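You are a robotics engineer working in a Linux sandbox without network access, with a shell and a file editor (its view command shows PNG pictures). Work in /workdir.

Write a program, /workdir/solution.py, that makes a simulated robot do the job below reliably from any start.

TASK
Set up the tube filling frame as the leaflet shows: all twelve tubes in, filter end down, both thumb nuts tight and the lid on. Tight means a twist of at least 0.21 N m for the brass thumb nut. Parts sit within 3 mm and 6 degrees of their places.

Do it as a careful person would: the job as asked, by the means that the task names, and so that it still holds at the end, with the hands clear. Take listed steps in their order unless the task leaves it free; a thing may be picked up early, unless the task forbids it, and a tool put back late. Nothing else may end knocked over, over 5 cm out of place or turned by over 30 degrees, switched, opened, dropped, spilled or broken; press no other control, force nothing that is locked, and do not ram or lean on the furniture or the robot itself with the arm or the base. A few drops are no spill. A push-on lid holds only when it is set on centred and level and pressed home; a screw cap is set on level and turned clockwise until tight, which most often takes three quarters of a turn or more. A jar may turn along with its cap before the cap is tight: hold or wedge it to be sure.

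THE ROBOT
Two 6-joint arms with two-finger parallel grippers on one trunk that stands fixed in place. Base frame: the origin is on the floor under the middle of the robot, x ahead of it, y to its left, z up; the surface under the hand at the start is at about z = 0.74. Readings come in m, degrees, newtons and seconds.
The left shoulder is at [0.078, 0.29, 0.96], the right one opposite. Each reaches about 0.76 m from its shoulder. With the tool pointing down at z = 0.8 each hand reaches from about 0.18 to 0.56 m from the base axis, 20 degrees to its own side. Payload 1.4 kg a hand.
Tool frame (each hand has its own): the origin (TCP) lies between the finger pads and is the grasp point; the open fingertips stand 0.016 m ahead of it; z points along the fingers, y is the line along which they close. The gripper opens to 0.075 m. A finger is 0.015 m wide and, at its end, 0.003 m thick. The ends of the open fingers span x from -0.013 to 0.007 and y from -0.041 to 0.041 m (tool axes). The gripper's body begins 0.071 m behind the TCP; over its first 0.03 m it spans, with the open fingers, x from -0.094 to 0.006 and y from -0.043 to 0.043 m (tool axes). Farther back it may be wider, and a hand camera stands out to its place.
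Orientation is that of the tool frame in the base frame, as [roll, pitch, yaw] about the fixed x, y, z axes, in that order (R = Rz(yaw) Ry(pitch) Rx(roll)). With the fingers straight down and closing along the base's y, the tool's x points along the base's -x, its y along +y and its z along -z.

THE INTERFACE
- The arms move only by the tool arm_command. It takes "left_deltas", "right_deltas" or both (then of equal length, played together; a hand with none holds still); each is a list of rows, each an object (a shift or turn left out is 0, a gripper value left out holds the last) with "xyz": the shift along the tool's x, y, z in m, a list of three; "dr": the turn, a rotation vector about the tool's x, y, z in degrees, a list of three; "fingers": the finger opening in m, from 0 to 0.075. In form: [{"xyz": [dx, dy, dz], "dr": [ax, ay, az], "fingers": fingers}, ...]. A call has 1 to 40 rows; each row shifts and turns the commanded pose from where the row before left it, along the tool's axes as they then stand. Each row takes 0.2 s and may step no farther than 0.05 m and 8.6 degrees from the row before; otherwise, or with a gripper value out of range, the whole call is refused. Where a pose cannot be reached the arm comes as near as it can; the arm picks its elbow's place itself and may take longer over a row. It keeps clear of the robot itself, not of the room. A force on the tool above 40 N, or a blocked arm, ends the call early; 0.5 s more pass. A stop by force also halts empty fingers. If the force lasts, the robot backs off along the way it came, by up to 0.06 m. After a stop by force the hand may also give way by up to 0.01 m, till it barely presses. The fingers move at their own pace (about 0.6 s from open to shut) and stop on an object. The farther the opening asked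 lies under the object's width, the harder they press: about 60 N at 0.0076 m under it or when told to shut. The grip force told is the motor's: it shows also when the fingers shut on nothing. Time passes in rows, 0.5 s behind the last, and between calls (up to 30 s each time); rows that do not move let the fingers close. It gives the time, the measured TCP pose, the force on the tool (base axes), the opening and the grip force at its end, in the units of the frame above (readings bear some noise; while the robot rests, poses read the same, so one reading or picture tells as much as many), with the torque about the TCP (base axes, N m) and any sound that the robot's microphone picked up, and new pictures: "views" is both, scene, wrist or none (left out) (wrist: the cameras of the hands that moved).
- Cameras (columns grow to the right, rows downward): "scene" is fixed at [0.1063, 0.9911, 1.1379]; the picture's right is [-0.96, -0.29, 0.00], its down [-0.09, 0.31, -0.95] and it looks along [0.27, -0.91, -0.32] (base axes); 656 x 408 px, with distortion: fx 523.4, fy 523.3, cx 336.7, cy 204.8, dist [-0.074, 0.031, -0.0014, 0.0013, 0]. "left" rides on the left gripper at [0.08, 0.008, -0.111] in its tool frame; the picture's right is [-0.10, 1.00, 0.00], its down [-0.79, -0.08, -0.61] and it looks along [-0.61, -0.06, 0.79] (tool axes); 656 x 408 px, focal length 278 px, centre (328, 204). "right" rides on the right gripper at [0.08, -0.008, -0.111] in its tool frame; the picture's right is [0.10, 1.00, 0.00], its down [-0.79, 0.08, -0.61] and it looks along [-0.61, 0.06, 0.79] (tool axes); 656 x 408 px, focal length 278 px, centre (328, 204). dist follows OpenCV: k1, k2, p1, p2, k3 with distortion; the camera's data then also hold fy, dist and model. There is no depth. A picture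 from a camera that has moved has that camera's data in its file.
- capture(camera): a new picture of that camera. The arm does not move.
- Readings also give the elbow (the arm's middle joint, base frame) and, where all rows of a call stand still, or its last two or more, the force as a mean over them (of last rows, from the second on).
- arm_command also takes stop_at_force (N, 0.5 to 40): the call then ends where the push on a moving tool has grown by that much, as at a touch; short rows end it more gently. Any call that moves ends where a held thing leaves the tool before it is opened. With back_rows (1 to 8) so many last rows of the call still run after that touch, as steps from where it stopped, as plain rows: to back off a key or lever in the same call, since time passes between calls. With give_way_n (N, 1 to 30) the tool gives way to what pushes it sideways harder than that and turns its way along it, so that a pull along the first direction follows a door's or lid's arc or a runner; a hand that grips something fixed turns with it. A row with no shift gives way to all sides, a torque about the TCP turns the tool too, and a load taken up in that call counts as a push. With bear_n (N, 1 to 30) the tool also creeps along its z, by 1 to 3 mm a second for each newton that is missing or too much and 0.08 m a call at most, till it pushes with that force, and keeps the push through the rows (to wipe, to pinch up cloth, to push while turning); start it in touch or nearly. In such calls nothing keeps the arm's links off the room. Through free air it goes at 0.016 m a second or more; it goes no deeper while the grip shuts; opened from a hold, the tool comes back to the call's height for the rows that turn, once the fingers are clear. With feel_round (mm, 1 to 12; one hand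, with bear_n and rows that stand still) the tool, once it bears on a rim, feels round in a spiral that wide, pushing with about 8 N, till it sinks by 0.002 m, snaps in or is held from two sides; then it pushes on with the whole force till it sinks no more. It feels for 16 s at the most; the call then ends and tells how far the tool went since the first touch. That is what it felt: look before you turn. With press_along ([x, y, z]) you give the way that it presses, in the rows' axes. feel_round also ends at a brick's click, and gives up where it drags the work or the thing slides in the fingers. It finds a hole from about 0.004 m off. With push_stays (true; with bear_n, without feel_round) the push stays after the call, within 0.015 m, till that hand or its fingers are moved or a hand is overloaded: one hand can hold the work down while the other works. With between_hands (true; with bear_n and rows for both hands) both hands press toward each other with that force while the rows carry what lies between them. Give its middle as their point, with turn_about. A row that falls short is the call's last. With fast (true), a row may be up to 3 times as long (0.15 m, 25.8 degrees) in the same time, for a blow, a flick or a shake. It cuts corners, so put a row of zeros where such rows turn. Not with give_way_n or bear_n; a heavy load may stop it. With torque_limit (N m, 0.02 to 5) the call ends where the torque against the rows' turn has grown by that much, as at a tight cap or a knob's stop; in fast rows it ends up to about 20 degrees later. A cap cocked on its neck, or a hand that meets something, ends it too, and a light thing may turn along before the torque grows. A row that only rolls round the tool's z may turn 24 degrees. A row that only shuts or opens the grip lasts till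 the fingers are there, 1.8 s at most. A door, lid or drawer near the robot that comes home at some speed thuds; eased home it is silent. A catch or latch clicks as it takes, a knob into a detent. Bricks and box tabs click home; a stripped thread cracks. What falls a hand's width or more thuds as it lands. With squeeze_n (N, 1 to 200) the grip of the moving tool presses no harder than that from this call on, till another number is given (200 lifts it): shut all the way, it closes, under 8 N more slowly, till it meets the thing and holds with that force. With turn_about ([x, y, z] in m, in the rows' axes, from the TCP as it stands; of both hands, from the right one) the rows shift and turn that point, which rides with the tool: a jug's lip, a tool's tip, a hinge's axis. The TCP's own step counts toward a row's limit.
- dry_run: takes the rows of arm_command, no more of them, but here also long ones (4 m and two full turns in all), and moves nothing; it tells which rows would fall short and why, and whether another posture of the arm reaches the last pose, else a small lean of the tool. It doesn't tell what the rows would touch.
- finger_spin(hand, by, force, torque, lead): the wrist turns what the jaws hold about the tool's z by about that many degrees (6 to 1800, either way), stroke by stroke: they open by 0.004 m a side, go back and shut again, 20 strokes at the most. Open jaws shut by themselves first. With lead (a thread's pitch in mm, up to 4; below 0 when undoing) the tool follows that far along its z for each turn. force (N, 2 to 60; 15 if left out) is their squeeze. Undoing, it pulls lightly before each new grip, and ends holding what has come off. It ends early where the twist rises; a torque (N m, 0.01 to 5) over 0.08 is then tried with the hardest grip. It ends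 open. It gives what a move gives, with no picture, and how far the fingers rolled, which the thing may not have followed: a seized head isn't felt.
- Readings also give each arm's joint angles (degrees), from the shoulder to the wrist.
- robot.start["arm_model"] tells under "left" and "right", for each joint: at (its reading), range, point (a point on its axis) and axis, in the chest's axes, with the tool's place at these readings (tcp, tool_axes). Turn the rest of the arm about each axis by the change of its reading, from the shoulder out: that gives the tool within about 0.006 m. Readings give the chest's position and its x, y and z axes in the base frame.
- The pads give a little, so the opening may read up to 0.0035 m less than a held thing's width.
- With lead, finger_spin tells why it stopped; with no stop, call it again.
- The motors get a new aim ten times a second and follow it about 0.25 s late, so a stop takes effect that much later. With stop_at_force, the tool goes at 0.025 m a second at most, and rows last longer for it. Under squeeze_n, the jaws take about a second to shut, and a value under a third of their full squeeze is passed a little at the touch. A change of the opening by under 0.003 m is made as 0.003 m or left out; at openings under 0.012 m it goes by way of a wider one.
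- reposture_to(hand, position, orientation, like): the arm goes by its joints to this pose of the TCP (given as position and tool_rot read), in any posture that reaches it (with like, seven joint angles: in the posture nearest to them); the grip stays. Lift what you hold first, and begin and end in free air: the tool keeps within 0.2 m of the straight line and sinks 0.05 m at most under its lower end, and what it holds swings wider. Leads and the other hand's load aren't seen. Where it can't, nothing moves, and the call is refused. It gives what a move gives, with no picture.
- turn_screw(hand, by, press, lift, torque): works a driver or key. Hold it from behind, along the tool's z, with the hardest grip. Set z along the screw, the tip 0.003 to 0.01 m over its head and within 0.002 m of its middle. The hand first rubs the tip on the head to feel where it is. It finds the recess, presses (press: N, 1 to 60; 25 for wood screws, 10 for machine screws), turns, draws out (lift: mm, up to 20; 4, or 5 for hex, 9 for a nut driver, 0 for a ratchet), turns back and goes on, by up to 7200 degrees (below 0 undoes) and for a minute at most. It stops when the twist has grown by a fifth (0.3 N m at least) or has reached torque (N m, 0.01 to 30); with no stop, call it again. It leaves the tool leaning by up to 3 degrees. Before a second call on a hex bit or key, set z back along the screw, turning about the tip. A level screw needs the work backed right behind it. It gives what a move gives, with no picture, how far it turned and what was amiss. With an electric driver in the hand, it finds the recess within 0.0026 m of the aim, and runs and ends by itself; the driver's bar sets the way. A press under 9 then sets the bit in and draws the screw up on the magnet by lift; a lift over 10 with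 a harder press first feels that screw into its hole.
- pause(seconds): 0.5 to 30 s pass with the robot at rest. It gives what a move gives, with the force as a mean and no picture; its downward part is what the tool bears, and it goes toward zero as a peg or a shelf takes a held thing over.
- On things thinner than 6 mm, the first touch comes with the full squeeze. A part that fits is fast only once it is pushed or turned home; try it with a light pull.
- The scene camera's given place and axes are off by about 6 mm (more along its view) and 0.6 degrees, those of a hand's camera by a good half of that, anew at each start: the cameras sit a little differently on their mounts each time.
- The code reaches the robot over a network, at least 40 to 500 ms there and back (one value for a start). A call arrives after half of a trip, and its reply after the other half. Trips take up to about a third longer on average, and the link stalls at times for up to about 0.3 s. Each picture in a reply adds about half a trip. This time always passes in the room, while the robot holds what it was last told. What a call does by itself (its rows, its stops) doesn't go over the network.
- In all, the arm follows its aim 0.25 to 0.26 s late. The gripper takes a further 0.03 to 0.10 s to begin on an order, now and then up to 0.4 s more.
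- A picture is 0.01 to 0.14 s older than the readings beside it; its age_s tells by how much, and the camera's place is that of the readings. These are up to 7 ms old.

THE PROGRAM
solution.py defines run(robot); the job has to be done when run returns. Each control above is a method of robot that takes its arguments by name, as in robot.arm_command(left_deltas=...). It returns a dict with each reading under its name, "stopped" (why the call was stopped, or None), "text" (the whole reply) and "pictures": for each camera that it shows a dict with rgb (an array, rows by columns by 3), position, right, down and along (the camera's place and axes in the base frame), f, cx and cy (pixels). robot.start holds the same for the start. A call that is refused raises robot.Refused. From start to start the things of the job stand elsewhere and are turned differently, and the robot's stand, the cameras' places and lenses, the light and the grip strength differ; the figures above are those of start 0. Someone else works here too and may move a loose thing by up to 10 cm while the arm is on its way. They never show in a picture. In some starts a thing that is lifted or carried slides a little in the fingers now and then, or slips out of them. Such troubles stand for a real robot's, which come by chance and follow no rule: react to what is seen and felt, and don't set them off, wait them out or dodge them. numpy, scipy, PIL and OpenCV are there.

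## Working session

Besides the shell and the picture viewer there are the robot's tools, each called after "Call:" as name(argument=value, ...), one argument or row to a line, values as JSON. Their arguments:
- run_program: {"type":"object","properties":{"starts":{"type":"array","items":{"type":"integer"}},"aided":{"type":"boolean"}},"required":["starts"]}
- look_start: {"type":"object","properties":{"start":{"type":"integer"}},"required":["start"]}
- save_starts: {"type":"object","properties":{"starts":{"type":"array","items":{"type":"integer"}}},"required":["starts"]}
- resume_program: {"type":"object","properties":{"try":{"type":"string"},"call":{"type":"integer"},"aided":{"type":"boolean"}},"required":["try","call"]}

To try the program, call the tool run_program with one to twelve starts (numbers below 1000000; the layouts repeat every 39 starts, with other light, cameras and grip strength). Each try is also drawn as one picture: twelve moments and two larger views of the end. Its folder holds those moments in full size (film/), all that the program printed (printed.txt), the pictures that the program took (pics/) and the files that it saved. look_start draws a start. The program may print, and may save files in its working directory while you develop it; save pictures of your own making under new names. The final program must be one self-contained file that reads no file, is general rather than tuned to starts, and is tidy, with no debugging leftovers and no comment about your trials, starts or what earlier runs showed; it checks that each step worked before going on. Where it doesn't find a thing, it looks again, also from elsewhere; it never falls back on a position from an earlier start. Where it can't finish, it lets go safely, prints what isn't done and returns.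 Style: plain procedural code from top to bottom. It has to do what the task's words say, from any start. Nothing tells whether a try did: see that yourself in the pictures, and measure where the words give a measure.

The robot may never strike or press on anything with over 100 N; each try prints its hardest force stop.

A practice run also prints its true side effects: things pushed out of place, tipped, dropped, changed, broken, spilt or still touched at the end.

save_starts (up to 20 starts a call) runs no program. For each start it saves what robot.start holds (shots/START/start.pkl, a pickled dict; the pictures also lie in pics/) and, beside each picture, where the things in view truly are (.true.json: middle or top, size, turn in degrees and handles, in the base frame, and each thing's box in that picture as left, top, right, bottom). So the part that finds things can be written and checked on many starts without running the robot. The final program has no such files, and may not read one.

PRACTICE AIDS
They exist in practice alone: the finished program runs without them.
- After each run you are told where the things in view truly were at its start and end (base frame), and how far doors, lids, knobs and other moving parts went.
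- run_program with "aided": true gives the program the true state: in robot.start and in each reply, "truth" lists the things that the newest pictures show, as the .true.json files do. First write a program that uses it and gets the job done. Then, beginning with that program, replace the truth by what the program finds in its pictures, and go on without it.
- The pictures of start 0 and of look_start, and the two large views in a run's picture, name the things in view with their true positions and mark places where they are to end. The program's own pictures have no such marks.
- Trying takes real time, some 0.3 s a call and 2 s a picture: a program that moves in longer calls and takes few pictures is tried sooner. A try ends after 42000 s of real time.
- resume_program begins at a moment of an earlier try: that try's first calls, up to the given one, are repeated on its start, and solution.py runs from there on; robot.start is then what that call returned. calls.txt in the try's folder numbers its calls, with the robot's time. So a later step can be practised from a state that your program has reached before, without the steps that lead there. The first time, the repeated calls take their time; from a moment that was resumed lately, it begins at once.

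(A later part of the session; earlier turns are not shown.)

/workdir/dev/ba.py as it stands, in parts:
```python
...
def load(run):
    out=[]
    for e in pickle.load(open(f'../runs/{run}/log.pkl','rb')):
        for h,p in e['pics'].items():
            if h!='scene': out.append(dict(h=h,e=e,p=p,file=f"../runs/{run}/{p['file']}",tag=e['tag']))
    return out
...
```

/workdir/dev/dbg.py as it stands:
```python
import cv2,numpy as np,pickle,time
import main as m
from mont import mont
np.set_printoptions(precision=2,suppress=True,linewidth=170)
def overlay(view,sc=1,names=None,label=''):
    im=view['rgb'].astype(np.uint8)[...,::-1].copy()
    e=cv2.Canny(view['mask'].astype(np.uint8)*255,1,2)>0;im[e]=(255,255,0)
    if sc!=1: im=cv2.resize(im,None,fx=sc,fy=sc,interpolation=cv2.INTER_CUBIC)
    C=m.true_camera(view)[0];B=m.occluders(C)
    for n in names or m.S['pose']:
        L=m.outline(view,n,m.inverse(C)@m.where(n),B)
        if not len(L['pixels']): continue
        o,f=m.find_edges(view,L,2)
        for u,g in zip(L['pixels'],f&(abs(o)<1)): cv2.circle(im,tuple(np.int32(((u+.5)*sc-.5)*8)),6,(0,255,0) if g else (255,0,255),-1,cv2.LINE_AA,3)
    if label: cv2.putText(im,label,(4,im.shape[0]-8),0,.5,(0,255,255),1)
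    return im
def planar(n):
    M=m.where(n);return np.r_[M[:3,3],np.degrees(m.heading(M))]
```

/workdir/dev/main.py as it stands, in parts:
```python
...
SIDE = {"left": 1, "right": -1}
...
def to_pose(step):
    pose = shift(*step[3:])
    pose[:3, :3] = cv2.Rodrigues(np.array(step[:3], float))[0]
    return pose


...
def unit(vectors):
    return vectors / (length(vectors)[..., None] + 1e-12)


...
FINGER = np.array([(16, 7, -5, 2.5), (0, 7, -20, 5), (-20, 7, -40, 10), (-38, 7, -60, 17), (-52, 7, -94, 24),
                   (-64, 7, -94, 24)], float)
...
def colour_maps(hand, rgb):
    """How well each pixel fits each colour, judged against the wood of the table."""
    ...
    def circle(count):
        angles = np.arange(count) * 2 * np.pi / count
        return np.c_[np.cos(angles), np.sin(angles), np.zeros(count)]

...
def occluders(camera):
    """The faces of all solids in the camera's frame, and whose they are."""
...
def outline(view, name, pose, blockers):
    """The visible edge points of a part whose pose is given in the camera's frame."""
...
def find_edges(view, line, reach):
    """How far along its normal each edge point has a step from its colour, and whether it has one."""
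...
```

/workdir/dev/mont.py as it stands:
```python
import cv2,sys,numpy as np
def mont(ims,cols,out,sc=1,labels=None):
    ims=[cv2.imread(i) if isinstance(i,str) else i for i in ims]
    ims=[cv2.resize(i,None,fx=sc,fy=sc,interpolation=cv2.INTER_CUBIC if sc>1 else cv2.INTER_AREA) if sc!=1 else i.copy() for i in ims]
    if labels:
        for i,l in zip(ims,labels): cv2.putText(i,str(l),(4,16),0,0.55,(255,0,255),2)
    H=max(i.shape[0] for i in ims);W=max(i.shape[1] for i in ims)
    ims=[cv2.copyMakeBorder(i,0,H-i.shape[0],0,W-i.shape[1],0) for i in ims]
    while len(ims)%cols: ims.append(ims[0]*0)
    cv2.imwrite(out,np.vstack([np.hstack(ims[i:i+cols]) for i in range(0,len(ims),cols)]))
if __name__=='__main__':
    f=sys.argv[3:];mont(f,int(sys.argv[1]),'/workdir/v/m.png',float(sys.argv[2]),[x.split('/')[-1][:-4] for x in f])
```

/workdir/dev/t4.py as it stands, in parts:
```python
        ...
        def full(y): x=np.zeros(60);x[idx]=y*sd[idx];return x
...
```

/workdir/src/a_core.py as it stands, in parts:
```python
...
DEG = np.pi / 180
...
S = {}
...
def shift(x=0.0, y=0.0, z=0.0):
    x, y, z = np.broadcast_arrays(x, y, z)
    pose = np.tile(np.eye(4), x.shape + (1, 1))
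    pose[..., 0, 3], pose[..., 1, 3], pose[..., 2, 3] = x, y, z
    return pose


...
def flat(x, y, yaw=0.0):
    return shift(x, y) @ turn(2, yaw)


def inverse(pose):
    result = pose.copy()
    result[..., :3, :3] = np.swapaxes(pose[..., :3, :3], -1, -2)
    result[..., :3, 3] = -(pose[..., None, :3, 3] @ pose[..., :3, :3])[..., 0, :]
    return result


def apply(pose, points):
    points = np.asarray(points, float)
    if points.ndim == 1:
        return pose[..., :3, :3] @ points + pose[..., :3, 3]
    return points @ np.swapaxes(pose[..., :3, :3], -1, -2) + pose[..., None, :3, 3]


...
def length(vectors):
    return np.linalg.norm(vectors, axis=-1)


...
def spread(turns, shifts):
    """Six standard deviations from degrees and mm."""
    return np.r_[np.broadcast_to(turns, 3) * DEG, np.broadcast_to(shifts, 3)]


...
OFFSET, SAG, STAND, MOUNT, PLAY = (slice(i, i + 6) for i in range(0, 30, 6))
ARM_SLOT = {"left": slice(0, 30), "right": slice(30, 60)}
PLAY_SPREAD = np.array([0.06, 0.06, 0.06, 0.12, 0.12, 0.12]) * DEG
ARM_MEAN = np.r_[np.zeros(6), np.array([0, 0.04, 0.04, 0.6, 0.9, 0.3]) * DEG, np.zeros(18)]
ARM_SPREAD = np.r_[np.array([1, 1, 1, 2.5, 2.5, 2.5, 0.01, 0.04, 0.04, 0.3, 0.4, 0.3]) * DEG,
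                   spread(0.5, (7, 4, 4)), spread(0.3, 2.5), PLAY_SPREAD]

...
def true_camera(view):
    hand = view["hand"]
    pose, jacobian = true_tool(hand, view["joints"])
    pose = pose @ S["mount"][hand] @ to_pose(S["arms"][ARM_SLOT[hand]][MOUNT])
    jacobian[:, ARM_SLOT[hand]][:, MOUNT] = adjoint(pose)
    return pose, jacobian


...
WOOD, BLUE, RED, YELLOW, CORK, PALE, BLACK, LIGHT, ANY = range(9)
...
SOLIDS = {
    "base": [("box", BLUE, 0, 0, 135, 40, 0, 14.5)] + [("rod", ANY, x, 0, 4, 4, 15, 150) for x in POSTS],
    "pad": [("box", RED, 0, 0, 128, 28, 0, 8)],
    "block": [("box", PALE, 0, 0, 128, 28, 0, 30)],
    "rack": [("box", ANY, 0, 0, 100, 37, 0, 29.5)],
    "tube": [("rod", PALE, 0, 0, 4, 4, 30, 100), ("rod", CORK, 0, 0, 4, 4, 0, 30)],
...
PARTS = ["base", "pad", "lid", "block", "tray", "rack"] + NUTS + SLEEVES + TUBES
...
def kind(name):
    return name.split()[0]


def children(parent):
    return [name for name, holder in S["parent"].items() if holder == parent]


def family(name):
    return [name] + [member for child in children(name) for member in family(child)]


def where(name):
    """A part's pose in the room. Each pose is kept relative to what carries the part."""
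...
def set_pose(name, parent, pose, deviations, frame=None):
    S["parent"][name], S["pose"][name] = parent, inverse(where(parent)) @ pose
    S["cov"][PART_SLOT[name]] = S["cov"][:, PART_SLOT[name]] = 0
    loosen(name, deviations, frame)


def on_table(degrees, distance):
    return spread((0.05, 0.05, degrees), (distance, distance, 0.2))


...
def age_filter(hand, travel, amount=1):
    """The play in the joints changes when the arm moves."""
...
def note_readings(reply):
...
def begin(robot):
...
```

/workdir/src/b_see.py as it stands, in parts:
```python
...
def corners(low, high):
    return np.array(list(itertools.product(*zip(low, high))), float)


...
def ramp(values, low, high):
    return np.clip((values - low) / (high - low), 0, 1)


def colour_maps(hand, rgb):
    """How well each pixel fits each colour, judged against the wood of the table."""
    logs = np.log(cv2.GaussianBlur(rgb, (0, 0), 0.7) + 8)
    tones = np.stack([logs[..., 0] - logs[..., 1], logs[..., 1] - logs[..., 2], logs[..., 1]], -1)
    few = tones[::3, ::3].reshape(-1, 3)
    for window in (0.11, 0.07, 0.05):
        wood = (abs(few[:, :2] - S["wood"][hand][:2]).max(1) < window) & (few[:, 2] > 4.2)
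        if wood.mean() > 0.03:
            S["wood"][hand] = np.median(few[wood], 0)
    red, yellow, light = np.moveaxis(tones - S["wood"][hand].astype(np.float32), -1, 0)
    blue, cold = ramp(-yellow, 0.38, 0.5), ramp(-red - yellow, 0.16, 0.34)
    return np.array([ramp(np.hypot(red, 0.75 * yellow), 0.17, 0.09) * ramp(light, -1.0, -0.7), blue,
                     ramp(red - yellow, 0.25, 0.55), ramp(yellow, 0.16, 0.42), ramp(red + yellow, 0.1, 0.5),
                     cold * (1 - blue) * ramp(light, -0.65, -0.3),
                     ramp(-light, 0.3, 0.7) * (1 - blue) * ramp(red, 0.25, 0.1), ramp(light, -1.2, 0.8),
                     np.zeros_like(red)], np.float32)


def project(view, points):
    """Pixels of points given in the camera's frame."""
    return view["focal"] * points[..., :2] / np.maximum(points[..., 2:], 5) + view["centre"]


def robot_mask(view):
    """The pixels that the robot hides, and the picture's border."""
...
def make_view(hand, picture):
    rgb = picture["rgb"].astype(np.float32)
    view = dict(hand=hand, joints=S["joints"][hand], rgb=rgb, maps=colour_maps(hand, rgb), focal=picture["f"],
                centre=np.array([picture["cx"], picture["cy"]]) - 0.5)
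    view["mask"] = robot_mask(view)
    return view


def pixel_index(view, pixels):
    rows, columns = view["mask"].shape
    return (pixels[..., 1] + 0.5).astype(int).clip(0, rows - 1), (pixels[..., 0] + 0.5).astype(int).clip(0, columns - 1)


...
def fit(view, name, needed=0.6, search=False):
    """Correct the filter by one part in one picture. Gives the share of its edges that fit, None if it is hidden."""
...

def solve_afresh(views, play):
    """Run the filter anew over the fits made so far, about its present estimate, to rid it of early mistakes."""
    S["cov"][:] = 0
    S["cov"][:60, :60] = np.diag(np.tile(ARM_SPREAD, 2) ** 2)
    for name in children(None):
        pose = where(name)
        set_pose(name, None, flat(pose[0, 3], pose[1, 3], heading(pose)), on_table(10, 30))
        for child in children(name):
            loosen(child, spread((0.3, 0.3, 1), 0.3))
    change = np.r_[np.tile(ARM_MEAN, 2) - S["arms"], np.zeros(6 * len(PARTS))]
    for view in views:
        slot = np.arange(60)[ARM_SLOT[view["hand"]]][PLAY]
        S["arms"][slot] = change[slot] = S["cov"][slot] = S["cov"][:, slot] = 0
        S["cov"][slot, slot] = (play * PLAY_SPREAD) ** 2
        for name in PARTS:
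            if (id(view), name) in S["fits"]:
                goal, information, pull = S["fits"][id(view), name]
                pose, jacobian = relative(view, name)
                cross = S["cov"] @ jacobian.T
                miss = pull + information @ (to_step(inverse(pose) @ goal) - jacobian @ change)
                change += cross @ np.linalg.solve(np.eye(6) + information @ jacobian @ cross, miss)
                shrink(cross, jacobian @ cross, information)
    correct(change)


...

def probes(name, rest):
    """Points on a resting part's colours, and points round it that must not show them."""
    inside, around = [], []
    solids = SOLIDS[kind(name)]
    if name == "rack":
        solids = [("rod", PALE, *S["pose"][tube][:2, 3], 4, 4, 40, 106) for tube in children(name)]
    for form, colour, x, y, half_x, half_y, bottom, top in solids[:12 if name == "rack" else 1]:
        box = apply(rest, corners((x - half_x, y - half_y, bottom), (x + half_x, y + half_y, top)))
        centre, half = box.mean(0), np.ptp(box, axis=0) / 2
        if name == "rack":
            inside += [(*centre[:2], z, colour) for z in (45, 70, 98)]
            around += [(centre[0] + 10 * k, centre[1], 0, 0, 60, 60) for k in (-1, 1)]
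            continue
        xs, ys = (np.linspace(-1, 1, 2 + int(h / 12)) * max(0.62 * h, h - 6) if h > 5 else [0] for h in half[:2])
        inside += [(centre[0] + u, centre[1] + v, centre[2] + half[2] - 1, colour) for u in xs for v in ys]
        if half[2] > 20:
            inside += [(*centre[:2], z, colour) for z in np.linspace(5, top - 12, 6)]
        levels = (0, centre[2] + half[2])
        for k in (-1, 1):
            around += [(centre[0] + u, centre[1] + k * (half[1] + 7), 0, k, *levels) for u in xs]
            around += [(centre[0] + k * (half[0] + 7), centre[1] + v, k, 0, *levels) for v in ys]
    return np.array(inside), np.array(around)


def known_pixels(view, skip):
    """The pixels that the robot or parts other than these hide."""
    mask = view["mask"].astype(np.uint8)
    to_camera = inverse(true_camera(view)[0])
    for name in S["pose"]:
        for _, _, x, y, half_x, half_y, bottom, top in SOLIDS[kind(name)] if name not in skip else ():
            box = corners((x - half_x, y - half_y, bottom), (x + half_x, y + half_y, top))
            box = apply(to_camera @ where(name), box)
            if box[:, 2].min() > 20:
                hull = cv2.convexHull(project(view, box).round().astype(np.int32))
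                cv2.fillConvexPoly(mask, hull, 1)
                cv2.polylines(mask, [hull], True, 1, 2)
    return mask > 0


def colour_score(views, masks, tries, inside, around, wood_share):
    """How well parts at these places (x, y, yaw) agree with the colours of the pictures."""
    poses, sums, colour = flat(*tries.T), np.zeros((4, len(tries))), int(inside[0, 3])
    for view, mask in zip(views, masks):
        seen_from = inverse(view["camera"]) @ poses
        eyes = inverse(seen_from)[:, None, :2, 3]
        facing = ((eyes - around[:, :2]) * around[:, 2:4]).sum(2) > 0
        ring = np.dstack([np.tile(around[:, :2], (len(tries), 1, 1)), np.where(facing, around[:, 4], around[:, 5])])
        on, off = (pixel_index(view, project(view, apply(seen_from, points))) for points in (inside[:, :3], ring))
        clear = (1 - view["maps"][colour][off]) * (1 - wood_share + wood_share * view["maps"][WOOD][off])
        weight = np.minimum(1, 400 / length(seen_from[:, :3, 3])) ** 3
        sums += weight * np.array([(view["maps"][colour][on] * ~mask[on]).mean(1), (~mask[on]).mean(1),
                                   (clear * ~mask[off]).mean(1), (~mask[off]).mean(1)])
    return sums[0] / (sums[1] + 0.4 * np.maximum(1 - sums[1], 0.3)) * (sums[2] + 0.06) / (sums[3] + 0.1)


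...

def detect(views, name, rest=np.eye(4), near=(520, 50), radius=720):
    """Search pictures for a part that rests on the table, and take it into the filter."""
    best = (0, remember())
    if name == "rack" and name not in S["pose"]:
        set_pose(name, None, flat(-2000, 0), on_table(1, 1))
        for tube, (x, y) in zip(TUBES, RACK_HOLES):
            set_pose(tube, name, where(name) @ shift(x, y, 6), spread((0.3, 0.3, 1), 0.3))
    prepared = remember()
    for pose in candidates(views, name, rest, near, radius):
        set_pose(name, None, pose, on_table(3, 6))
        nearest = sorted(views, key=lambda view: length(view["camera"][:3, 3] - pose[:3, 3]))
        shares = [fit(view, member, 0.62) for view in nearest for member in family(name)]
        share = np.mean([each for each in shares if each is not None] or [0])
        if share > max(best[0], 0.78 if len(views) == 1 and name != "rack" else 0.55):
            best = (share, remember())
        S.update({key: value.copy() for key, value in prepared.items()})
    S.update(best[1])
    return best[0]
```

View /workdir/v/m.png

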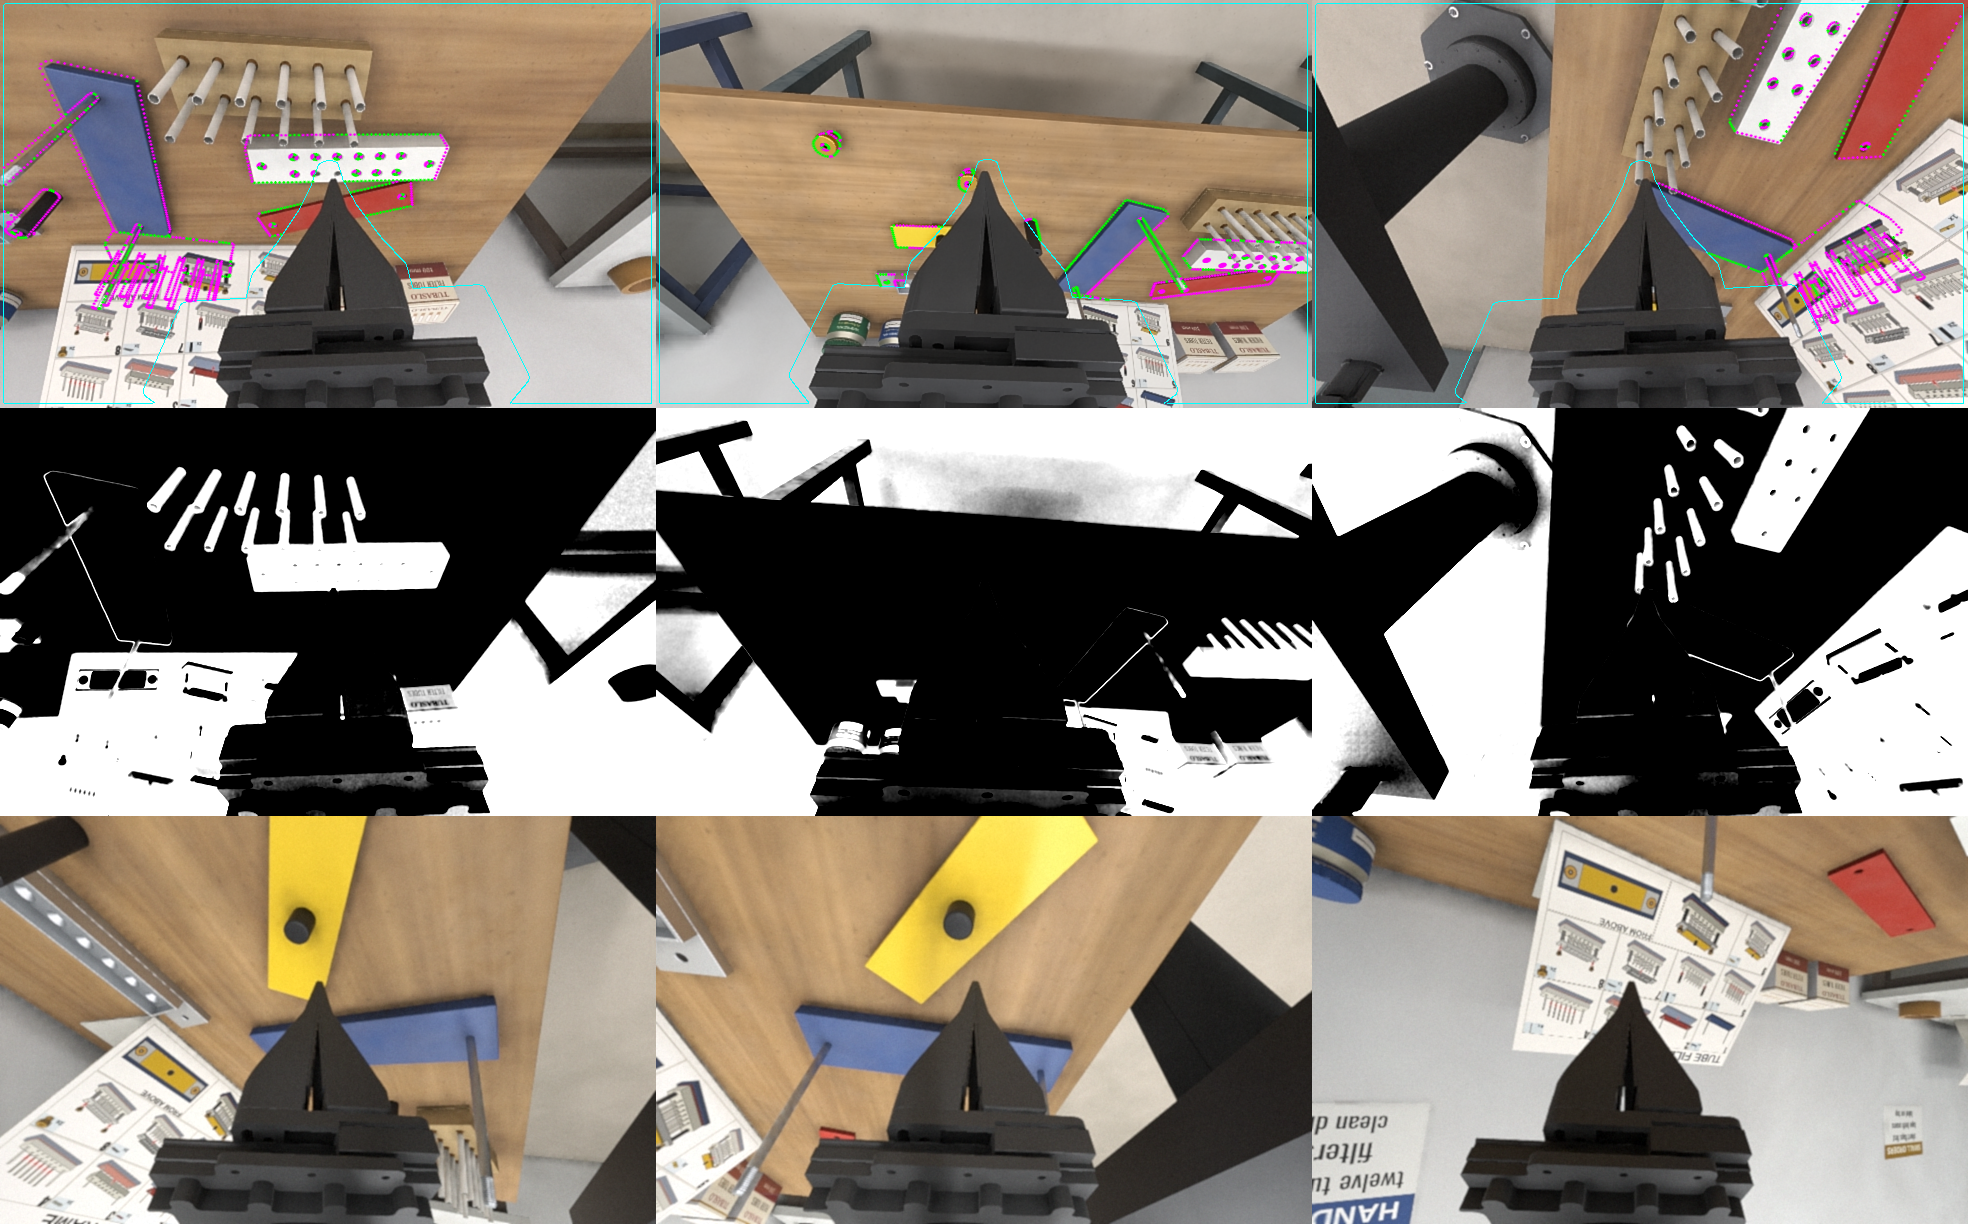

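```bash
cd /workdir/src && python3 - <<'E'
s=open('b_see.py').read()
s=s.replace('''    return np.array([ramp(np.hypot(red, 0.75 * yellow), 0.17, 0.09) * ramp(light, -1.0, -0.7), blue,
                     ramp(red - yellow, 0.25, 0.55), ramp(yellow, 0.16, 0.42), ramp(red + yellow, 0.1, 0.5),
                     cold * (1 - blue) * ramp(light, -0.65, -0.3),
                     ramp(-light, 0.3, 0.7) * (1 - blue) * ramp(red, 0.25, 0.1), ramp(light, -1.2, 0.8),
                     np.zeros_like(red)], np.float32)''','''    glare = ramp(yellow - red, 0.04, 0.16) * ramp(light, 0.2, 0.35)
    return np.array([ramp(np.hypot(red, 0.75 * yellow), 0.17, 0.09) * ramp(light, -1.0, -0.7), blue,
                     ramp(red - yellow, 0.25, 0.55), np.maximum(ramp(yellow, 0.16, 0.42), glare),
                     ramp(red + yellow, 0.1, 0.5), cold * (1 - blue) * ramp(light, -0.65, -0.3),
                     ramp(-light, 0.3, 0.7) * (1 - blue) * ramp(red, 0.25, 0.1), ramp(light, -1.2, 0.8),
                     np.zeros_like(red)], np.float32)''')
i=s.index('def probes(');j=s.index('def known_pixels(')
s=s[:i]+'''def probes(name, rest):
    """Points on a resting part's colour, and points round it (x, y, outward x and y, near and far height)."""
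    _, colour, x, y, half_x, half_y, bottom, top = SOLIDS[kind(name)][0]
    box = apply(rest, corners((x - half_x, y - half_y, bottom), (x + half_x, y + half_y, top)))
    (x, y, _), half, top = box.mean(0), np.ptp(box, axis=0) / 2, box[:, 2].max()
    xs, ys = (np.linspace(-1, 1, 2 + int(h / 12)) * max(0.62 * h, h - 6) if h > 5 else [0] for h in half[:2])
    inside = [(x + u, y + v, top - 1) for u in xs for v in ys]
    if half[2] > 20:
        inside += [(x, y, z) for z in np.linspace(5, top - 12, 6)]
    around = [(x + u, y + k * (half[1] + 7), 0, k, 0, top) for u in xs for k in (-1, 1)]
    around += [(x + k * (half[0] + 7), y + v, k, 0, 0, top) for v in ys for k in (-1, 1)]
    return colour, np.array(inside), np.array(around)


def tube_probes(places, gaps):
    return (PALE, np.array([(x, y, z) for x, y in places for z in (45, 70, 98)]),
            np.array([(x, y, 0, 0, 60, 60) for x, y in gaps]))


'''+s[j:]
i=s.index('def colour_score(');j=s.index('def detect(')
s=s[:i]+'''def colour_score(views, masks, tries, colour, inside, around, wood_share=0.0):
    """How well parts at these places (x, y, yaw) agree with the colours of the pictures."""
    poses, sums = flat(*tries.T).astype(np.float32), np.zeros((4, len(tries)))
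    backs = inverse(poses)
    for view, mask in zip(views, masks):
        seen_from = inverse(view["camera"]).astype(np.float32) @ poses
        facing = ((apply(backs, view["camera"][:3, 3])[:, None, :2] - around[:, :2]) * around[:, 2:4]).sum(2) > 0
        ring = np.dstack([np.tile(around[:, :2], (len(tries), 1, 1)), np.where(facing, around[:, 4], around[:, 5])])
        on, off = (pixel_index(view, project(view, apply(seen_from, points))) for points in (inside, ring))
        clear = (1 - view["maps"][colour][off]) * (1 - wood_share + wood_share * view["maps"][WOOD][off])
        weight = np.minimum(1, 400 / length(seen_from[:, :3, 3])) ** 3
        sums += weight * np.array([(view["maps"][colour][on] * ~mask[on]).mean(1), (~mask[on]).mean(1),
                                   (clear * ~mask[off]).mean(1), (~mask[off]).mean(1)])
    return sums[0] / (sums[1] + 0.4 * np.maximum(1 - sums[1], 0.3)) * (sums[2] + 0.06) / (sums[3] + 0.1)


def candidates(views, name, rest, near, radius):
    """Likely poses of a part on the table by its colour, best first. The rack is known by its tubes."""
    if name == "rack":
        places = np.array([S["pose"][tube][:2, 3] for tube in children(name)])
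        pattern = tube_probes(places, [(x, y) for x in (-112, -96, -64, -32, 0, 32, 64, 96, 112) for y in (-18, 18)])
    else:
        pattern = probes(name, rest) + (0.6,)
    masks, spots = [known_pixels(view, family(name)) for view in views], []
    for view, mask in zip(views, masks):
        camera, (rows, columns) = view["camera"], np.nonzero((view["maps"][pattern[0]] > 0.6) & ~mask)
        rays = np.c_[(np.c_[columns, rows] - view["centre"]) / view["focal"], np.ones(len(rows))] @ camera[:3, :3].T
        hits = camera[:2, 3] + rays[:, :2] * (camera[2, 3] - pattern[1][:, 2].mean()) / np.maximum(-rays[:, 2:], 1e-3)
        spots.append(hits[(length(hits - near) < radius) & (length(hits - camera[:2, 3]) < 2.2 * camera[2, 3])])
    spots = np.unique((np.vstack(spots) / 4).round() @ (1, 1j)) * 4
    if len(spots) < 4:
        return []
    random = np.random.default_rng(0)
    spots = np.c_[spots.real, spots.imag, np.zeros(len(spots))]
    if name == "rack":
        single = tube_probes([(0, 0)], [(-11, 0), (11, 0), (0, -11), (0, 11)])
        spots = spots[np.argsort(-colour_score(views, masks, spots, *single))[:80]]
    tries = spots[random.integers(len(spots), size=8000)] + random.uniform(-np.pi, np.pi, (8000, 1)) * (0, 0, 1)
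    if name == "rack":
        tries[:, :2] = (flat(*tries.T) @ shift(*-places[random.integers(len(places), size=8000)].T))[:, :2, 3]
    for width in (12, 8, 5, 3, 2, 1, 0):
        score = colour_score(views, masks, tries, *pattern)
        order, best = np.argsort(-score), []
        while len(order) and len(best) < 8:
            best.append(order[0])
            order = order[length(tries[order, :2] - tries[order[0], :2]) > 25]
        result = [flat(*tries[i]) @ rest for i in best if score[i] > max(0.35, 0.8 * score.max())]
        noise = random.normal(size=(60 * len(best), 3)) * (width, width, width / 70)
        tries = np.r_[tries[best], np.repeat(tries[best], 60, 0) + noise]
    return result[:3]


'''+s[j:]
s=s.replace('''        shares = [fit(view, member, 0.62) for view in nearest for member in family(name)]
''','''        shares = []
        for view in nearest:
            if len(views) > 1:
                revisit(view)
            shares += [fit(view, member, 0.45 if member == "rack" else 0.62) for member in family(name)]
''')
s=s.replace('''def solve_afresh(views, play):''','''def revisit(view):
    """Give the filter the play that the arm had in an earlier picture."""
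    age_filter(view["hand"], np.inf)
    S["arms"][ARM_SLOT[view["hand"]]][PLAY] = view["play"]


def solve_afresh(views, play):''')
s=s.replace('''    view["mask"] = robot_mask(view)
    return view''','''    view["mask"] = robot_mask(view)
    note_camera(view)
    return view


def note_camera(view):
    view["camera"], view["play"] = true_camera(view)[0], S["arms"][ARM_SLOT[view["hand"]]][PLAY].copy()''')
open('b_see.py','w').write(s)
s=open('a_core.py').read()
s=s.replace('np.array([0.06, 0.06, 0.06, 0.12, 0.12, 0.12])','np.array([0.08, 0.07, 0.07, 0.14, 0.14, 0.22])')
open('a_core.py','w').write(s)
E
cd ../dev && cat > t10.py <<'E'
import sys,build
from dbg import *
import types
def loadrun(run):
    L=pickle.load(open(f'../runs/{run}/log.pkl','rb'))
    for e in L: e['pictures']={h:dict(p,rgb=cv2.imread(f"../runs/{run}/{p['file']}")[...,::-1]) for h,p in e['pics'].items()}
    return L
for s in sys.argv[1:]:
    L=loadrun(f'007_start{s}');t=time.time()
    m.begin(types.SimpleNamespace(start=L[0]));V=[]
    for e in L[2:]:
        m.note_readings(e)
        for h in m.SIDE: V.append(m.make_view(h,e['pictures'][h]))
    for ps,play in enumerate((8,4,1,1)):
      ims=[];m.S['fits'].clear()
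      for i,v in enumerate(V):
        m.age_filter(v['hand'],10,play);o=''
        for n in list(m.S['pose']):
            r=m.fit(v,n)
            if r is not None and (n[:4]!='tube'): o+=f' {n}:{r:.2f}'
        for n in ('block','pad','lid','base'):
            if n not in m.S['pose']:
                m.note_camera(v);r=m.detect([v],n)
                if r: o+=f' +{n}:{r:.2f}'
        m.note_camera(v)
        if len(sys.argv)==2 and ps in(0,3): print(i,v['hand'],o,np.degrees(m.S['arms'][m.ARM_SLOT[v['hand']]][24:]) if ps else '')
        ims.append(overlay(v))
      if ps!=2: m.solve_afresh(V,max(1,play/2))
      if ps==2:
        print('t',round(time.time()-t,1),[(n,round(float(m.detect(V,n)),2)) for n in m.PARTS[:10] if n not in m.S['pose']])
    print(s,'time',round(time.time()-t,1),'missing',[n for n in m.PARTS[:10] if n not in m.S['pose']])
    for h in m.SIDE:
        x=m.S['arms'][m.ARM_SLOT[h]];print(h,np.degrees(x[:12]),np.degrees(x[12:15]),x[15:18],np.degrees(x[18:21]),x[21:24])
    mont(ims,3,f'/workdir/v/m{s}.png')
E
python3 t10.py 43 53 70 75 68 65 41 44
```

```text
t 2.7 [('tray', 0.81), ('rack', 0.7), ('nut 1', 0.93), ('nut 2', 0.89), ('sleeve 1', 0.99), ('sleeve 2', 0.95)]
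43 time 10.4 missing []
left [ 0.25  0.45  0.02  2.14 -2.57  5.66  0.    0.04  0.04  0.69  0.93  0.3 ] [-0.15 -0.71  0.06] [ 4.97 -0.19  1.28] [-0.12 -0.27 -0.07] [-1.11 -5.41 -6.06]
right [ 0.91  0.26 -0.17 -3.36 -0.07  1.09  0.    0.03  0.04  0.65  0.91  0.3 ] [-0.13 -0.72  0.23] [-4.49  0.4  -0.95] [0.18 0.33 0.27] [ 0.1  -0.46  0.5 ]
t 2.8 [('tray', 0.79), ('rack', 0.83), ('nut 1', 0.91), ('nut 2', 0.89), ('sleeve 1', 0.99), ('sleeve 2', 0.94)]
53 time 8.4 missing []
left [-0.44  0.03  0.74  3.35 -2.27  3.89  0.    0.04  0.05  0.71  0.92  0.3 ] [ 0.29 -0.65 -0.11] [-0.87 -1.11 -2.64] [ 0.18 -0.07 -0.08] [2.39 1.41 1.65]
right [ 0.18  0.37  0.59  3.17 -0.33 -0.87  0.    0.01  0.05  0.75  0.91  0.3 ] [-0.04 -0.81  0.04] [ 0.58  0.99 -1.42] [ 0.31  0.09 -0.01] [ 1.74 -2.13 -2.41]
t 2.6 [('tray', 0.84), ('rack', 0.72), ('nut 1', 0.91), ('nut 2', 0.84), ('sleeve 1', 0.97), ('sleeve 2', 0.96)]
70 time 8.2 missing []
left [0.95 0.05 1.1  3.12 1.16 1.45 0.   0.05 0.05 0.64 0.94 0.3 ] [-0.05 -0.83  0.24] [ 8.7   2.41 -2.88] [0.08 0.25 0.25] [-0.74  0.37  3.02]
right [ 0.79  0.28  0.04 -2.6  -0.64 -0.3   0.    0.02  0.04  0.62  0.91  0.3 ] [ 0.07 -0.79  0.2 ] [-8.64 -2.52 -0.96] [-0.18  0.02  0.11] [-2.54  0.58  1.77]
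t 2.5 [('tray', 0.85), ('rack', 0.8), ('nut 1', 0.94), ('nut 2', 0.91), ('sleeve 1', 0.99), ('sleeve 2', 0.98)]
75 time 7.9 missing []
left [-0.21  0.37 -0.11 -2.07 -0.98 -0.16  0.    0.03  0.04  0.63  0.93  0.3 ] [-0.04 -0.73 -0.05] [-3.54  2.5   0.3 ] [ 0.63 -0.01 -0.01] [0.07 2.25 2.72]
right [-0.6   0.5   0.78 -1.17 -2.63 -0.03  0.    0.02  0.04  0.65  0.92  0.3 ] [-0.24 -1.1  -0.15] [ 4.58 -2.51  0.29] [0.52 0.09 0.04] [0.56 2.89 5.13]
t 2.9 [('tray', 0.89), ('rack', 0.0), ('nut 1', 0.86), ('nut 2', 0.84), ('sleeve 1', 0.98), ('sleeve 2', 1.0)]
68 time 9.0 missing ['rack']
left [-1.49  0.52 -0.91 -2.1  -2.41 -3.03  0.    0.05  0.03  0.69  0.94  0.3 ] [-0.05 -0.94 -0.38] [-9.53  2.88  2.42] [ 0.4  -0.   -0.09] [ 0.7  -3.71 -5.32]
right [-0.87  0.24 -0.16  3.96 -0.7   3.03  0.    0.03  0.04  0.81  0.93  0.3 ] [-0.1  -0.79 -0.22] [ 8.95 -3.49 -0.39] [0.32 0.19 0.16] [ 1.07 -1.67 -3.78]
t 3.1 [('tray', 0.82), ('rack', 0.79), ('nut 1', 0.92), ('nut 2', 0.9), ('sleeve 1', 1.0), ('sleeve 2', 0.98)]
65 time 11.2 missing []
left [-0.07  0.53  0.11 -4.24  0.37  0.56  0.    0.04  0.04  0.54  0.92  0.3 ] [-0.   -1.13 -0.02] [-3.26  1.36  0.  ] [ 0.56 -0.02  0.02] [-0.6  -0.41  3.84]
right [ 0.16  0.5   0.25 -1.92  1.72  0.42  0.    0.03  0.04  0.59  0.91  0.3 ] [ 0.06 -1.13  0.04] [ 4.03 -0.03 -0.32] [-0.    0.02  0.03] [ 0.11 -3.28 -1.46]
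t 2.5 [('tray', 0.88), ('rack', 0.0), ('nut 1', 0.87), ('nut 2', 0.73), ('sleeve 1', 1.0), ('sleeve 2', 0.98)]
41 time 10.8 missing ['rack']
left [ 0.71  0.4   0.42  1.66  2.2  -6.64  0.    0.03  0.04  0.68  0.94  0.3 ] [ 0.18 -0.96  0.18] [4.7  5.59 0.37] [ 0.21  0.15 -0.01] [ 0.13 -1.44 -1.76]
right [ 0.38  0.13  0.08 -1.38  0.52  1.03  0.    0.05  0.04  0.58  0.9   0.3 ] [-0.2  -1.02  0.1 ] [-6.1  -5.66  2.71] [0.31 0.11 0.09] [ 0.34 -1.98  0.07]
t 2.1 [('tray', 0.85), ('rack', 0.67), ('nut 1', 0.89), ('nut 2', 0.8), ('sleeve 1', 0.99), ('sleeve 2', 0.99)]
44 time 7.8 missing []
left [-0.37  0.49 -0.36 -0.05  1.35  0.53  0.    0.05  0.03  0.63  0.93  0.3 ] [ 0.07 -1.04 -0.09] [-3.91  0.96  2.77] [0.32 0.03 0.04] [-0.06  1.2   1.2 ]
right [-0.27 -0.18  1.07  2.35  1.42 -2.83  0.    0.05  0.05  0.69  0.92  0.3 ] [ 0.24 -0.52 -0.07] [ 3.25 -0.98 -3.4 ] [-0.    0.03  0.05] [-2.04 -0.56  1.25]
```

```bash
cd /workdir/src && python3 - <<'E'
s=open('a_core.py').read()
s=s.replace('''ARM_MEAN = np.r_[np.zeros(6), np.array([0, 0.04, 0.04, 0.6, 0.9, 0.3]) * DEG, np.zeros(18)]
ARM_SPREAD = np.r_[np.array([1, 1, 1, 2.5, 2.5, 2.5, 0.01, 0.04, 0.04, 0.3, 0.4, 0.3]) * DEG,
                   spread(0.5, (7, 4, 4)), spread(0.3, 2.5), PLAY_SPREAD]''','''ARM_MEAN = np.r_[np.array([0, 0.3, 0, 0, 0, 0, 0, 0.04, 0.04, 0.65, 0.9, 0.3, 0, -0.85, 0]) * DEG, np.zeros(15)]
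ARM_SPREAD = np.r_[np.array([1, 0.6, 0.8, 3, 2, 3, 0.01, 0.04, 0.04, 0.3, 0.4, 0.3]) * DEG,
                   spread(0.3, (8, 4, 3)), spread(0.3, 3), PLAY_SPREAD]''')
open('a_core.py','w').write(s)
E
cd ../dev && cat > t12.py <<'E'
import sys,build
from dbg import *
import types
def loadrun(run):
    L=pickle.load(open(f'../runs/{run}/log.pkl','rb'))
    for e in L: e['pictures']={h:dict(p,rgb=cv2.imread(f"../runs/{run}/{p['file']}")[...,::-1]) for h,p in e['pics'].items()}
    return L
st=pickle.load(open('../shots/0/start.pkl','rb'))
m.begin(types.SimpleNamespace(start=st));V=[];F=[]
for e in loadrun('005_start0')+loadrun('006_start0'):
    if 'left_position' in e: m.note_readings(e)
    for h in m.SIDE:
        if h in e['pictures'] and e['tag']!='leaf':
            v=m.make_view(h,e['pictures'][h]);v['op']=m.S['opening'][h];v['maps']=v['maps'].astype(np.float16)
            if e['tag']=='fingers': F.append(v)
            elif e['tag']!='cal' or len(V)%1==0 and np.random.default_rng(int(e['time_s']*10)).random()<.5: V.append(v)
P0=dict(base=(391.6,-7.1,.0153),pad=(568.1,364.2,-1.7367),block=(447.3,340.2,-1.7052),rack=(311.1,265.1,-1.4161),tray=(613.9,-197.9,1.6335),lid=(382.1,-163.6,.9647))
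P0.update({'sleeve 1':(398.5,164.1,0),'sleeve 2':(530.2,-277.8,0),'nut 1':(252.8,-277.3,0),'nut 2':(353.3,-373.6,0)})
for n,p in P0.items(): m.set_pose(n,None,m.flat(*p),m.on_table(.3,1))
for t,(x,y) in zip(m.TUBES,m.RACK_HOLES): m.set_pose(t,'rack',m.where('rack')@m.shift(x,y,6),m.spread((.3,.3,1),.3))
X=pickle.load(open('cal0.pkl','rb'))
for h in m.SIDE:
    x=X[h];a=m.S['arms'][m.ARM_SLOT[h]];a[:6]=x[:6];a[6:12]=x[12:18];a[12:15]=x[18:21];a[15:18]=x[21:24]*1e3;a[18:21]=x[6:9];a[21:24]=x[9:12]*1e3
m.S['cov'][:60,:60]*=.01
for ps,play in enumerate((2,1,1)):
    m.S['fits'].clear();R={};PL=[];SH={}
    for v in V:
        m.age_filter(v['hand'],10,play)
        for n in m.PARTS:
            r=m.fit(v,n)
            if r is not None: SH.setdefault(m.kind(n),[]).append(r)
        m.note_camera(v);PL.append(v['play'])
        if ps==2:
            C=v['camera'];B=m.occluders(C)
            for n in m.PARTS:
                L=m.outline(v,n,m.inverse(C)@m.where(n),B)
                if len(L['pixels'])<5: continue
                o,f=m.find_edges(v,L,3)
                for p,e,oo,ff,sc in zip(L['local'],L['edge'],o,f,L['scale']):
                    if sc>.8:
                        k=m.kind(n);key=(k,'limb%d'%((e-40)//2) if e>=40 else (abs(p[0]).round(1) if abs(p[0]) in(135,128,100,88) else '', abs(p[1]).round(1) if abs(p[1]) in(40,28,37) else '',p[2].round(1) if k in('nut','sleeve','tube') or abs(p[0]) not in(135,128,100,88) or abs(p[1]) not in(40,28,37) else 'v'))
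                        R.setdefault(key,[]).append((oo/sc if ff else np.nan,oo if ff else np.nan))
    m.solve_afresh(V,1)
print({k:(np.mean(v).round(2),np.mean(np.array(v)>=.6).round(2)) for k,v in SH.items()})
print('play rms',np.degrees(np.std(PL,0)))
for k,r in R.items():
    r=np.array(r)
    if len(r)>30: print(k[0],*k[1:] if isinstance(k[1],str) else k[1],len(r),'found %.2f  mm %.2f px %.2f  mad %.2f'%(np.isfinite(r[:,0]).mean(),*np.nanmedian(r,0),np.nanmedian(abs(r[:,1]-np.nanmedian(r[:,1])))))
for h in m.SIDE:
    x=m.S['arms'][m.ARM_SLOT[h]];print(h,np.degrees(x[:12]),np.degrees(x[12:15]),x[15:18],np.degrees(x[18:21]),x[21:24],np.sqrt(np.diag(m.S['cov'])[m.ARM_SLOT[h]][21:24]))
pickle.dump((m.S['arms'],m.S['mount'],[{k:v[k] for k in('hand','op','rgb')} for v in F]),open('fing.pkl','wb'))
E
python3 t12.py
```

```text
{'base': (np.float64(0.84), np.float64(0.98)), 'pad': (np.float64(0.98), np.float64(0.97)), 'block': (np.float64(0.92), np.float64(0.92)), 'rack': (np.float64(0.92), np.float64(1.0)), 'sleeve': (np.float64(0.95), np.float64(0.98)), 'tube': (np.float64(0.81), np.float64(0.87)), 'lid': (np.float64(0.76), np.float64(0.82)), 'tray': (np.float64(0.85), np.float64(0.98)), 'nut': (np.float64(0.81), np.float64(0.91))}
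play rms [0.08 0.04 0.03 0.05 0.06 0.11]
pad  28.0 0.0 278 found 1.00  mm -0.37 px -0.37  mad 0.09
pad  28.0 8.0 301 found 1.00  mm -0.08 px -0.08  mad 0.15
block  28.0 0.0 302 found 0.99  mm -0.54 px -0.52  mad 0.16
block  28.0 30.0 502 found 1.00  mm -0.00 px -0.00  mad 0.07
block 128.0  30.0 120 found 1.00  mm 0.11 px 0.12  mad 0.10
block   29.0 335 found 1.00  mm 0.02 px 0.03  mad 0.11
block   28.9 2064 found 1.00  mm 0.03 px 0.04  mad 0.09
rack  37.0 29.5 391 found 1.00  mm -0.05 px -0.05  mad 0.09
rack 100.0 37.0 v 104 found 1.00  mm -0.09 px -0.08  mad 0.17
tube   100.0 1913 found 0.80  mm 0.23 px 0.30  mad 0.50
tube   30.0 988 found 1.00  mm -0.06 px -0.06  mad 0.13
tube limb0 6327 found 0.94  mm -0.03 px -0.03  mad 0.18
base  40.0 0.0 619 found 0.93  mm -1.16 px -1.12  mad 0.25
base limb1 1185 found 1.00  mm -0.05 px -0.07  mad 0.19
block 128.0 28.0 v 73 found 0.97  mm -0.14 px -0.13  mad 0.19
rack 100.0  0.0 119 found 0.92  mm 0.06 px 0.06  mad 0.28
rack 100.0  29.5 148 found 0.98  mm 0.07 px 0.07  mad 0.09
sleeve   71.0 877 found 0.96  mm 0.00 px 0.00  mad 0.14
sleeve limb0 924 found 0.99  mm -0.09 px -0.09  mad 0.07
tube limb1 182 found 0.60  mm 1.69 px 1.69  mad 0.28
base  40.0 14.5 759 found 1.00  mm -0.59 px -0.54  mad 0.30
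base 135.0  0.0 104 found 0.66  mm -0.25 px -0.28  mad 0.30
base 135.0 40.0 v 63 found 0.79  mm -0.35 px -0.34  mad 0.25
base   15.0 198 found 1.00  mm -0.01 px -0.01  mad 0.15
rack  37.0 0.0 341 found 0.99  mm -0.05 px -0.05  mad 0.12
base   150.0 233 found 0.99  mm -0.44 px -0.61  mad 0.57
base limb2 620 found 0.99  mm -0.12 px -0.12  mad 0.25
pad 128.0  0.0 59 found 1.00  mm -0.25 px -0.27  mad 0.12
pad   7.5 199 found 1.00  mm 0.02 px 0.02  mad 0.15
block 128.0  0.0 45 found 1.00  mm -0.19 px -0.20  mad 0.12
sleeve   0.0 290 found 1.00  mm -0.31 px -0.30  mad 0.13
base 135.0  14.5 251 found 1.00  mm -0.32 px -0.31  mad 0.28
lid  28.0 10.0 554 found 1.00  mm -0.03 px -0.03  mad 0.11
lid  28.0 6.0 324 found 0.83  mm -0.18 px -0.20  mad 1.39
lid 88.0  6.0 63 found 0.87  mm -0.32 px -0.29  mad 0.65
lid   10.0 183 found 1.00  mm -0.37 px -0.36  mad 0.15
lid limb1 126 found 0.99  mm -0.09 px -0.11  mad 0.12
tray  28.0 9.0 205 found 0.98  mm 0.01 px 0.01  mad 0.13
tray  28.0 23.5 539 found 0.98  mm -0.03 px -0.03  mad 0.15
tray 88.0  23.5 166 found 0.23  mm 0.02 px 0.02  mad 0.08
tray   9.0 197 found 1.00  mm -0.04 px -0.04  mad 0.18
lid 88.0  10.0 200 found 1.00  mm 0.11 px 0.11  mad 0.11
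lid   29.5 255 found 0.94  mm -0.25 px -0.28  mad 0.16
nut   27.0 633 found 0.98  mm -0.18 px -0.22  mad 0.35
nut   16.0 227 found 0.77  mm -0.05 px -0.05  mad 0.23
nut   0.0 152 found 1.00  mm 0.05 px 0.05  mad 0.11
nut limb0 75 found 0.97  mm 0.29 px 0.36  mad 0.52
pad 128.0  8.0 50 found 1.00  mm -0.05 px -0.05  mad 0.20
tray 128.0  9.0 151 found 0.99  mm 0.10 px 0.09  mad 0.11
left [0.62 0.36 0.2  1.53 1.38 0.24 0.   0.03 0.05 0.75 1.42 0.31] [ 0.29 -0.72  0.06] [6.71 0.3  0.87] [ 0.24 -0.05  0.06] [-3.39 -0.87 -0.08] [0.65 0.23 0.28]
right [ 0.48  0.56 -0.13 -2.52  0.8  -1.79  0.    0.02  0.03  0.44  1.25  0.3 ] [-0.08 -0.65  0.04] [-6.57 -0.19  2.22] [-0.14  0.4   0.19] [ 3.27  2.48 -0.89] [0.64 0.28 0.36]
```

```bash
cd /workdir/dev && cat > t13.py <<'E'
from dbg import *
from scipy.optimize import least_squares
arms,mount,F=pickle.load(open('fing.pkl','rb'))
print([round(f['op'],1) for f in F])
Z=np.array([15,10,4,-4,-12,-20,-28,-36,-44,-52.])
def pts(p,op,s):
    z=np.linspace(14,-51,40);return np.c_[p[0]+p[1]*z/50,s*(op/2+np.interp(-z,-Z,p[3:13])),z]
def cam(h,p):
    C=mount[h]@m.to_pose(arms[m.ARM_SLOT[h]][m.MOUNT]);s=m.SIDE[h];return C@m.to_pose(s*p[13:19]*[.005,.005,.005,1,1,1])
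def pr(h,p,P):
    Q=m.apply(m.inverse(cam(h,p)),P);return 277.6*Q[:,:2]/Q[:,2:]+[327.5,203.5]
p=np.r_[7,0,16,np.interp(-Z,-m.FINGER[:,0],m.FINGER[:,3]),np.zeros(6)]
m.S['wood']={h:np.array([.19,.29,5]) for h in m.SIDE}
for f in F: f['maps']=m.colour_maps(f['hand'],f['rgb']);f['mask']=np.zeros((408,656),bool)
def tipp(p,op,s): return np.c_[np.full(2,p[0]-4),s*(op/2+np.array([.7,1.3])),np.full(2,p[2])]
for R in (14,10,6,4,3):
    D=[]
    for f in F:
        for s in(-1,1):
            u=pr(f['hand'],p,pts(p,f['op'],s));t=m.unit(np.gradient(u,axis=0));n=np.c_[t[:,1],-t[:,0]];n*=np.sign(n[:,:1])*s
            o,g=m.find_edges(f,dict(pixels=u,normals=n,colour=np.full(len(u),m.BLACK)),R);D.append((f,s,n,(u*n).sum(1)+o,g))
    def res(p): return np.concatenate([((pr(f['hand'],p,pts(p,f['op'],s))*n).sum(1)-t)[g] for f,s,n,t,g in D]+[p[13:19]*.5,[p[2]-16]])
    r=least_squares(res,p,loss='cauchy',f_scale=R/6);p=r.x;print(R,p,np.median(abs(r.fun)))
ims=[]
for f in F[:5:2]+F[5::2]:
    im=f['rgb'].astype(np.uint8)[130:400,60:600,::-1].copy();im=(255*(im/255)**.6).astype(np.uint8);im=cv2.resize(im,None,fx=1.8,fy=1.8)
    for s in(-1,1):
        for u in pr(f['hand'],p,np.r_[pts(p,f['op'],s),[(7,s*f['op']/2,16),(-5,s*f['op']/2,16)]]): cv2.circle(im,tuple(np.int32(((u-[60,130]+.5)*1.8-.5)*8)),8,(0,255,0),-1,cv2.LINE_AA,3)
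    ims.append(im)
mont(ims,2,'/workdir/v/m.png')
E
python3 t13.py
```

```text
[75.1, 50.0, 25.0, 0.0, 75.1, 75.1, 50.0, 25.0, 0.0, 75.1]
14 [ 7.91 -0.46 16.    1.5   2.54  3.49  4.75  6.13  9.13 12.32 15.64 18.79 21.63 -0.32  0.09 -0.14 -0.09  0.11 -0.22] 0.4673504845684704
10 [ 7.92 -0.33 16.    0.88  2.53  3.44  4.91  6.13  8.96 12.36 15.7  18.93 22.08 -0.15  0.22 -0.13 -0.18  0.17 -0.13] 0.43097041463698815
6 [ 7.98 -0.23 16.    0.25  2.5   3.36  4.85  6.08  8.93 12.34 15.67 18.94 22.1  -0.09  0.3  -0.18 -0.24  0.17 -0.02] 0.4251684879064044
4 [ 8.07 -0.21 16.    0.01  2.39  3.27  4.75  6.    8.83 12.23 15.57 18.83 22.03 -0.02  0.35 -0.23 -0.29  0.17  0.06] 0.3832117301831488
3 [ 8.12 -0.3  16.    0.12  2.3   3.22  4.67  5.93  8.71 12.09 15.41 18.66 21.91 -0.17  0.45 -0.2  -0.36  0.11 -0.03] 0.3426588848585084
```

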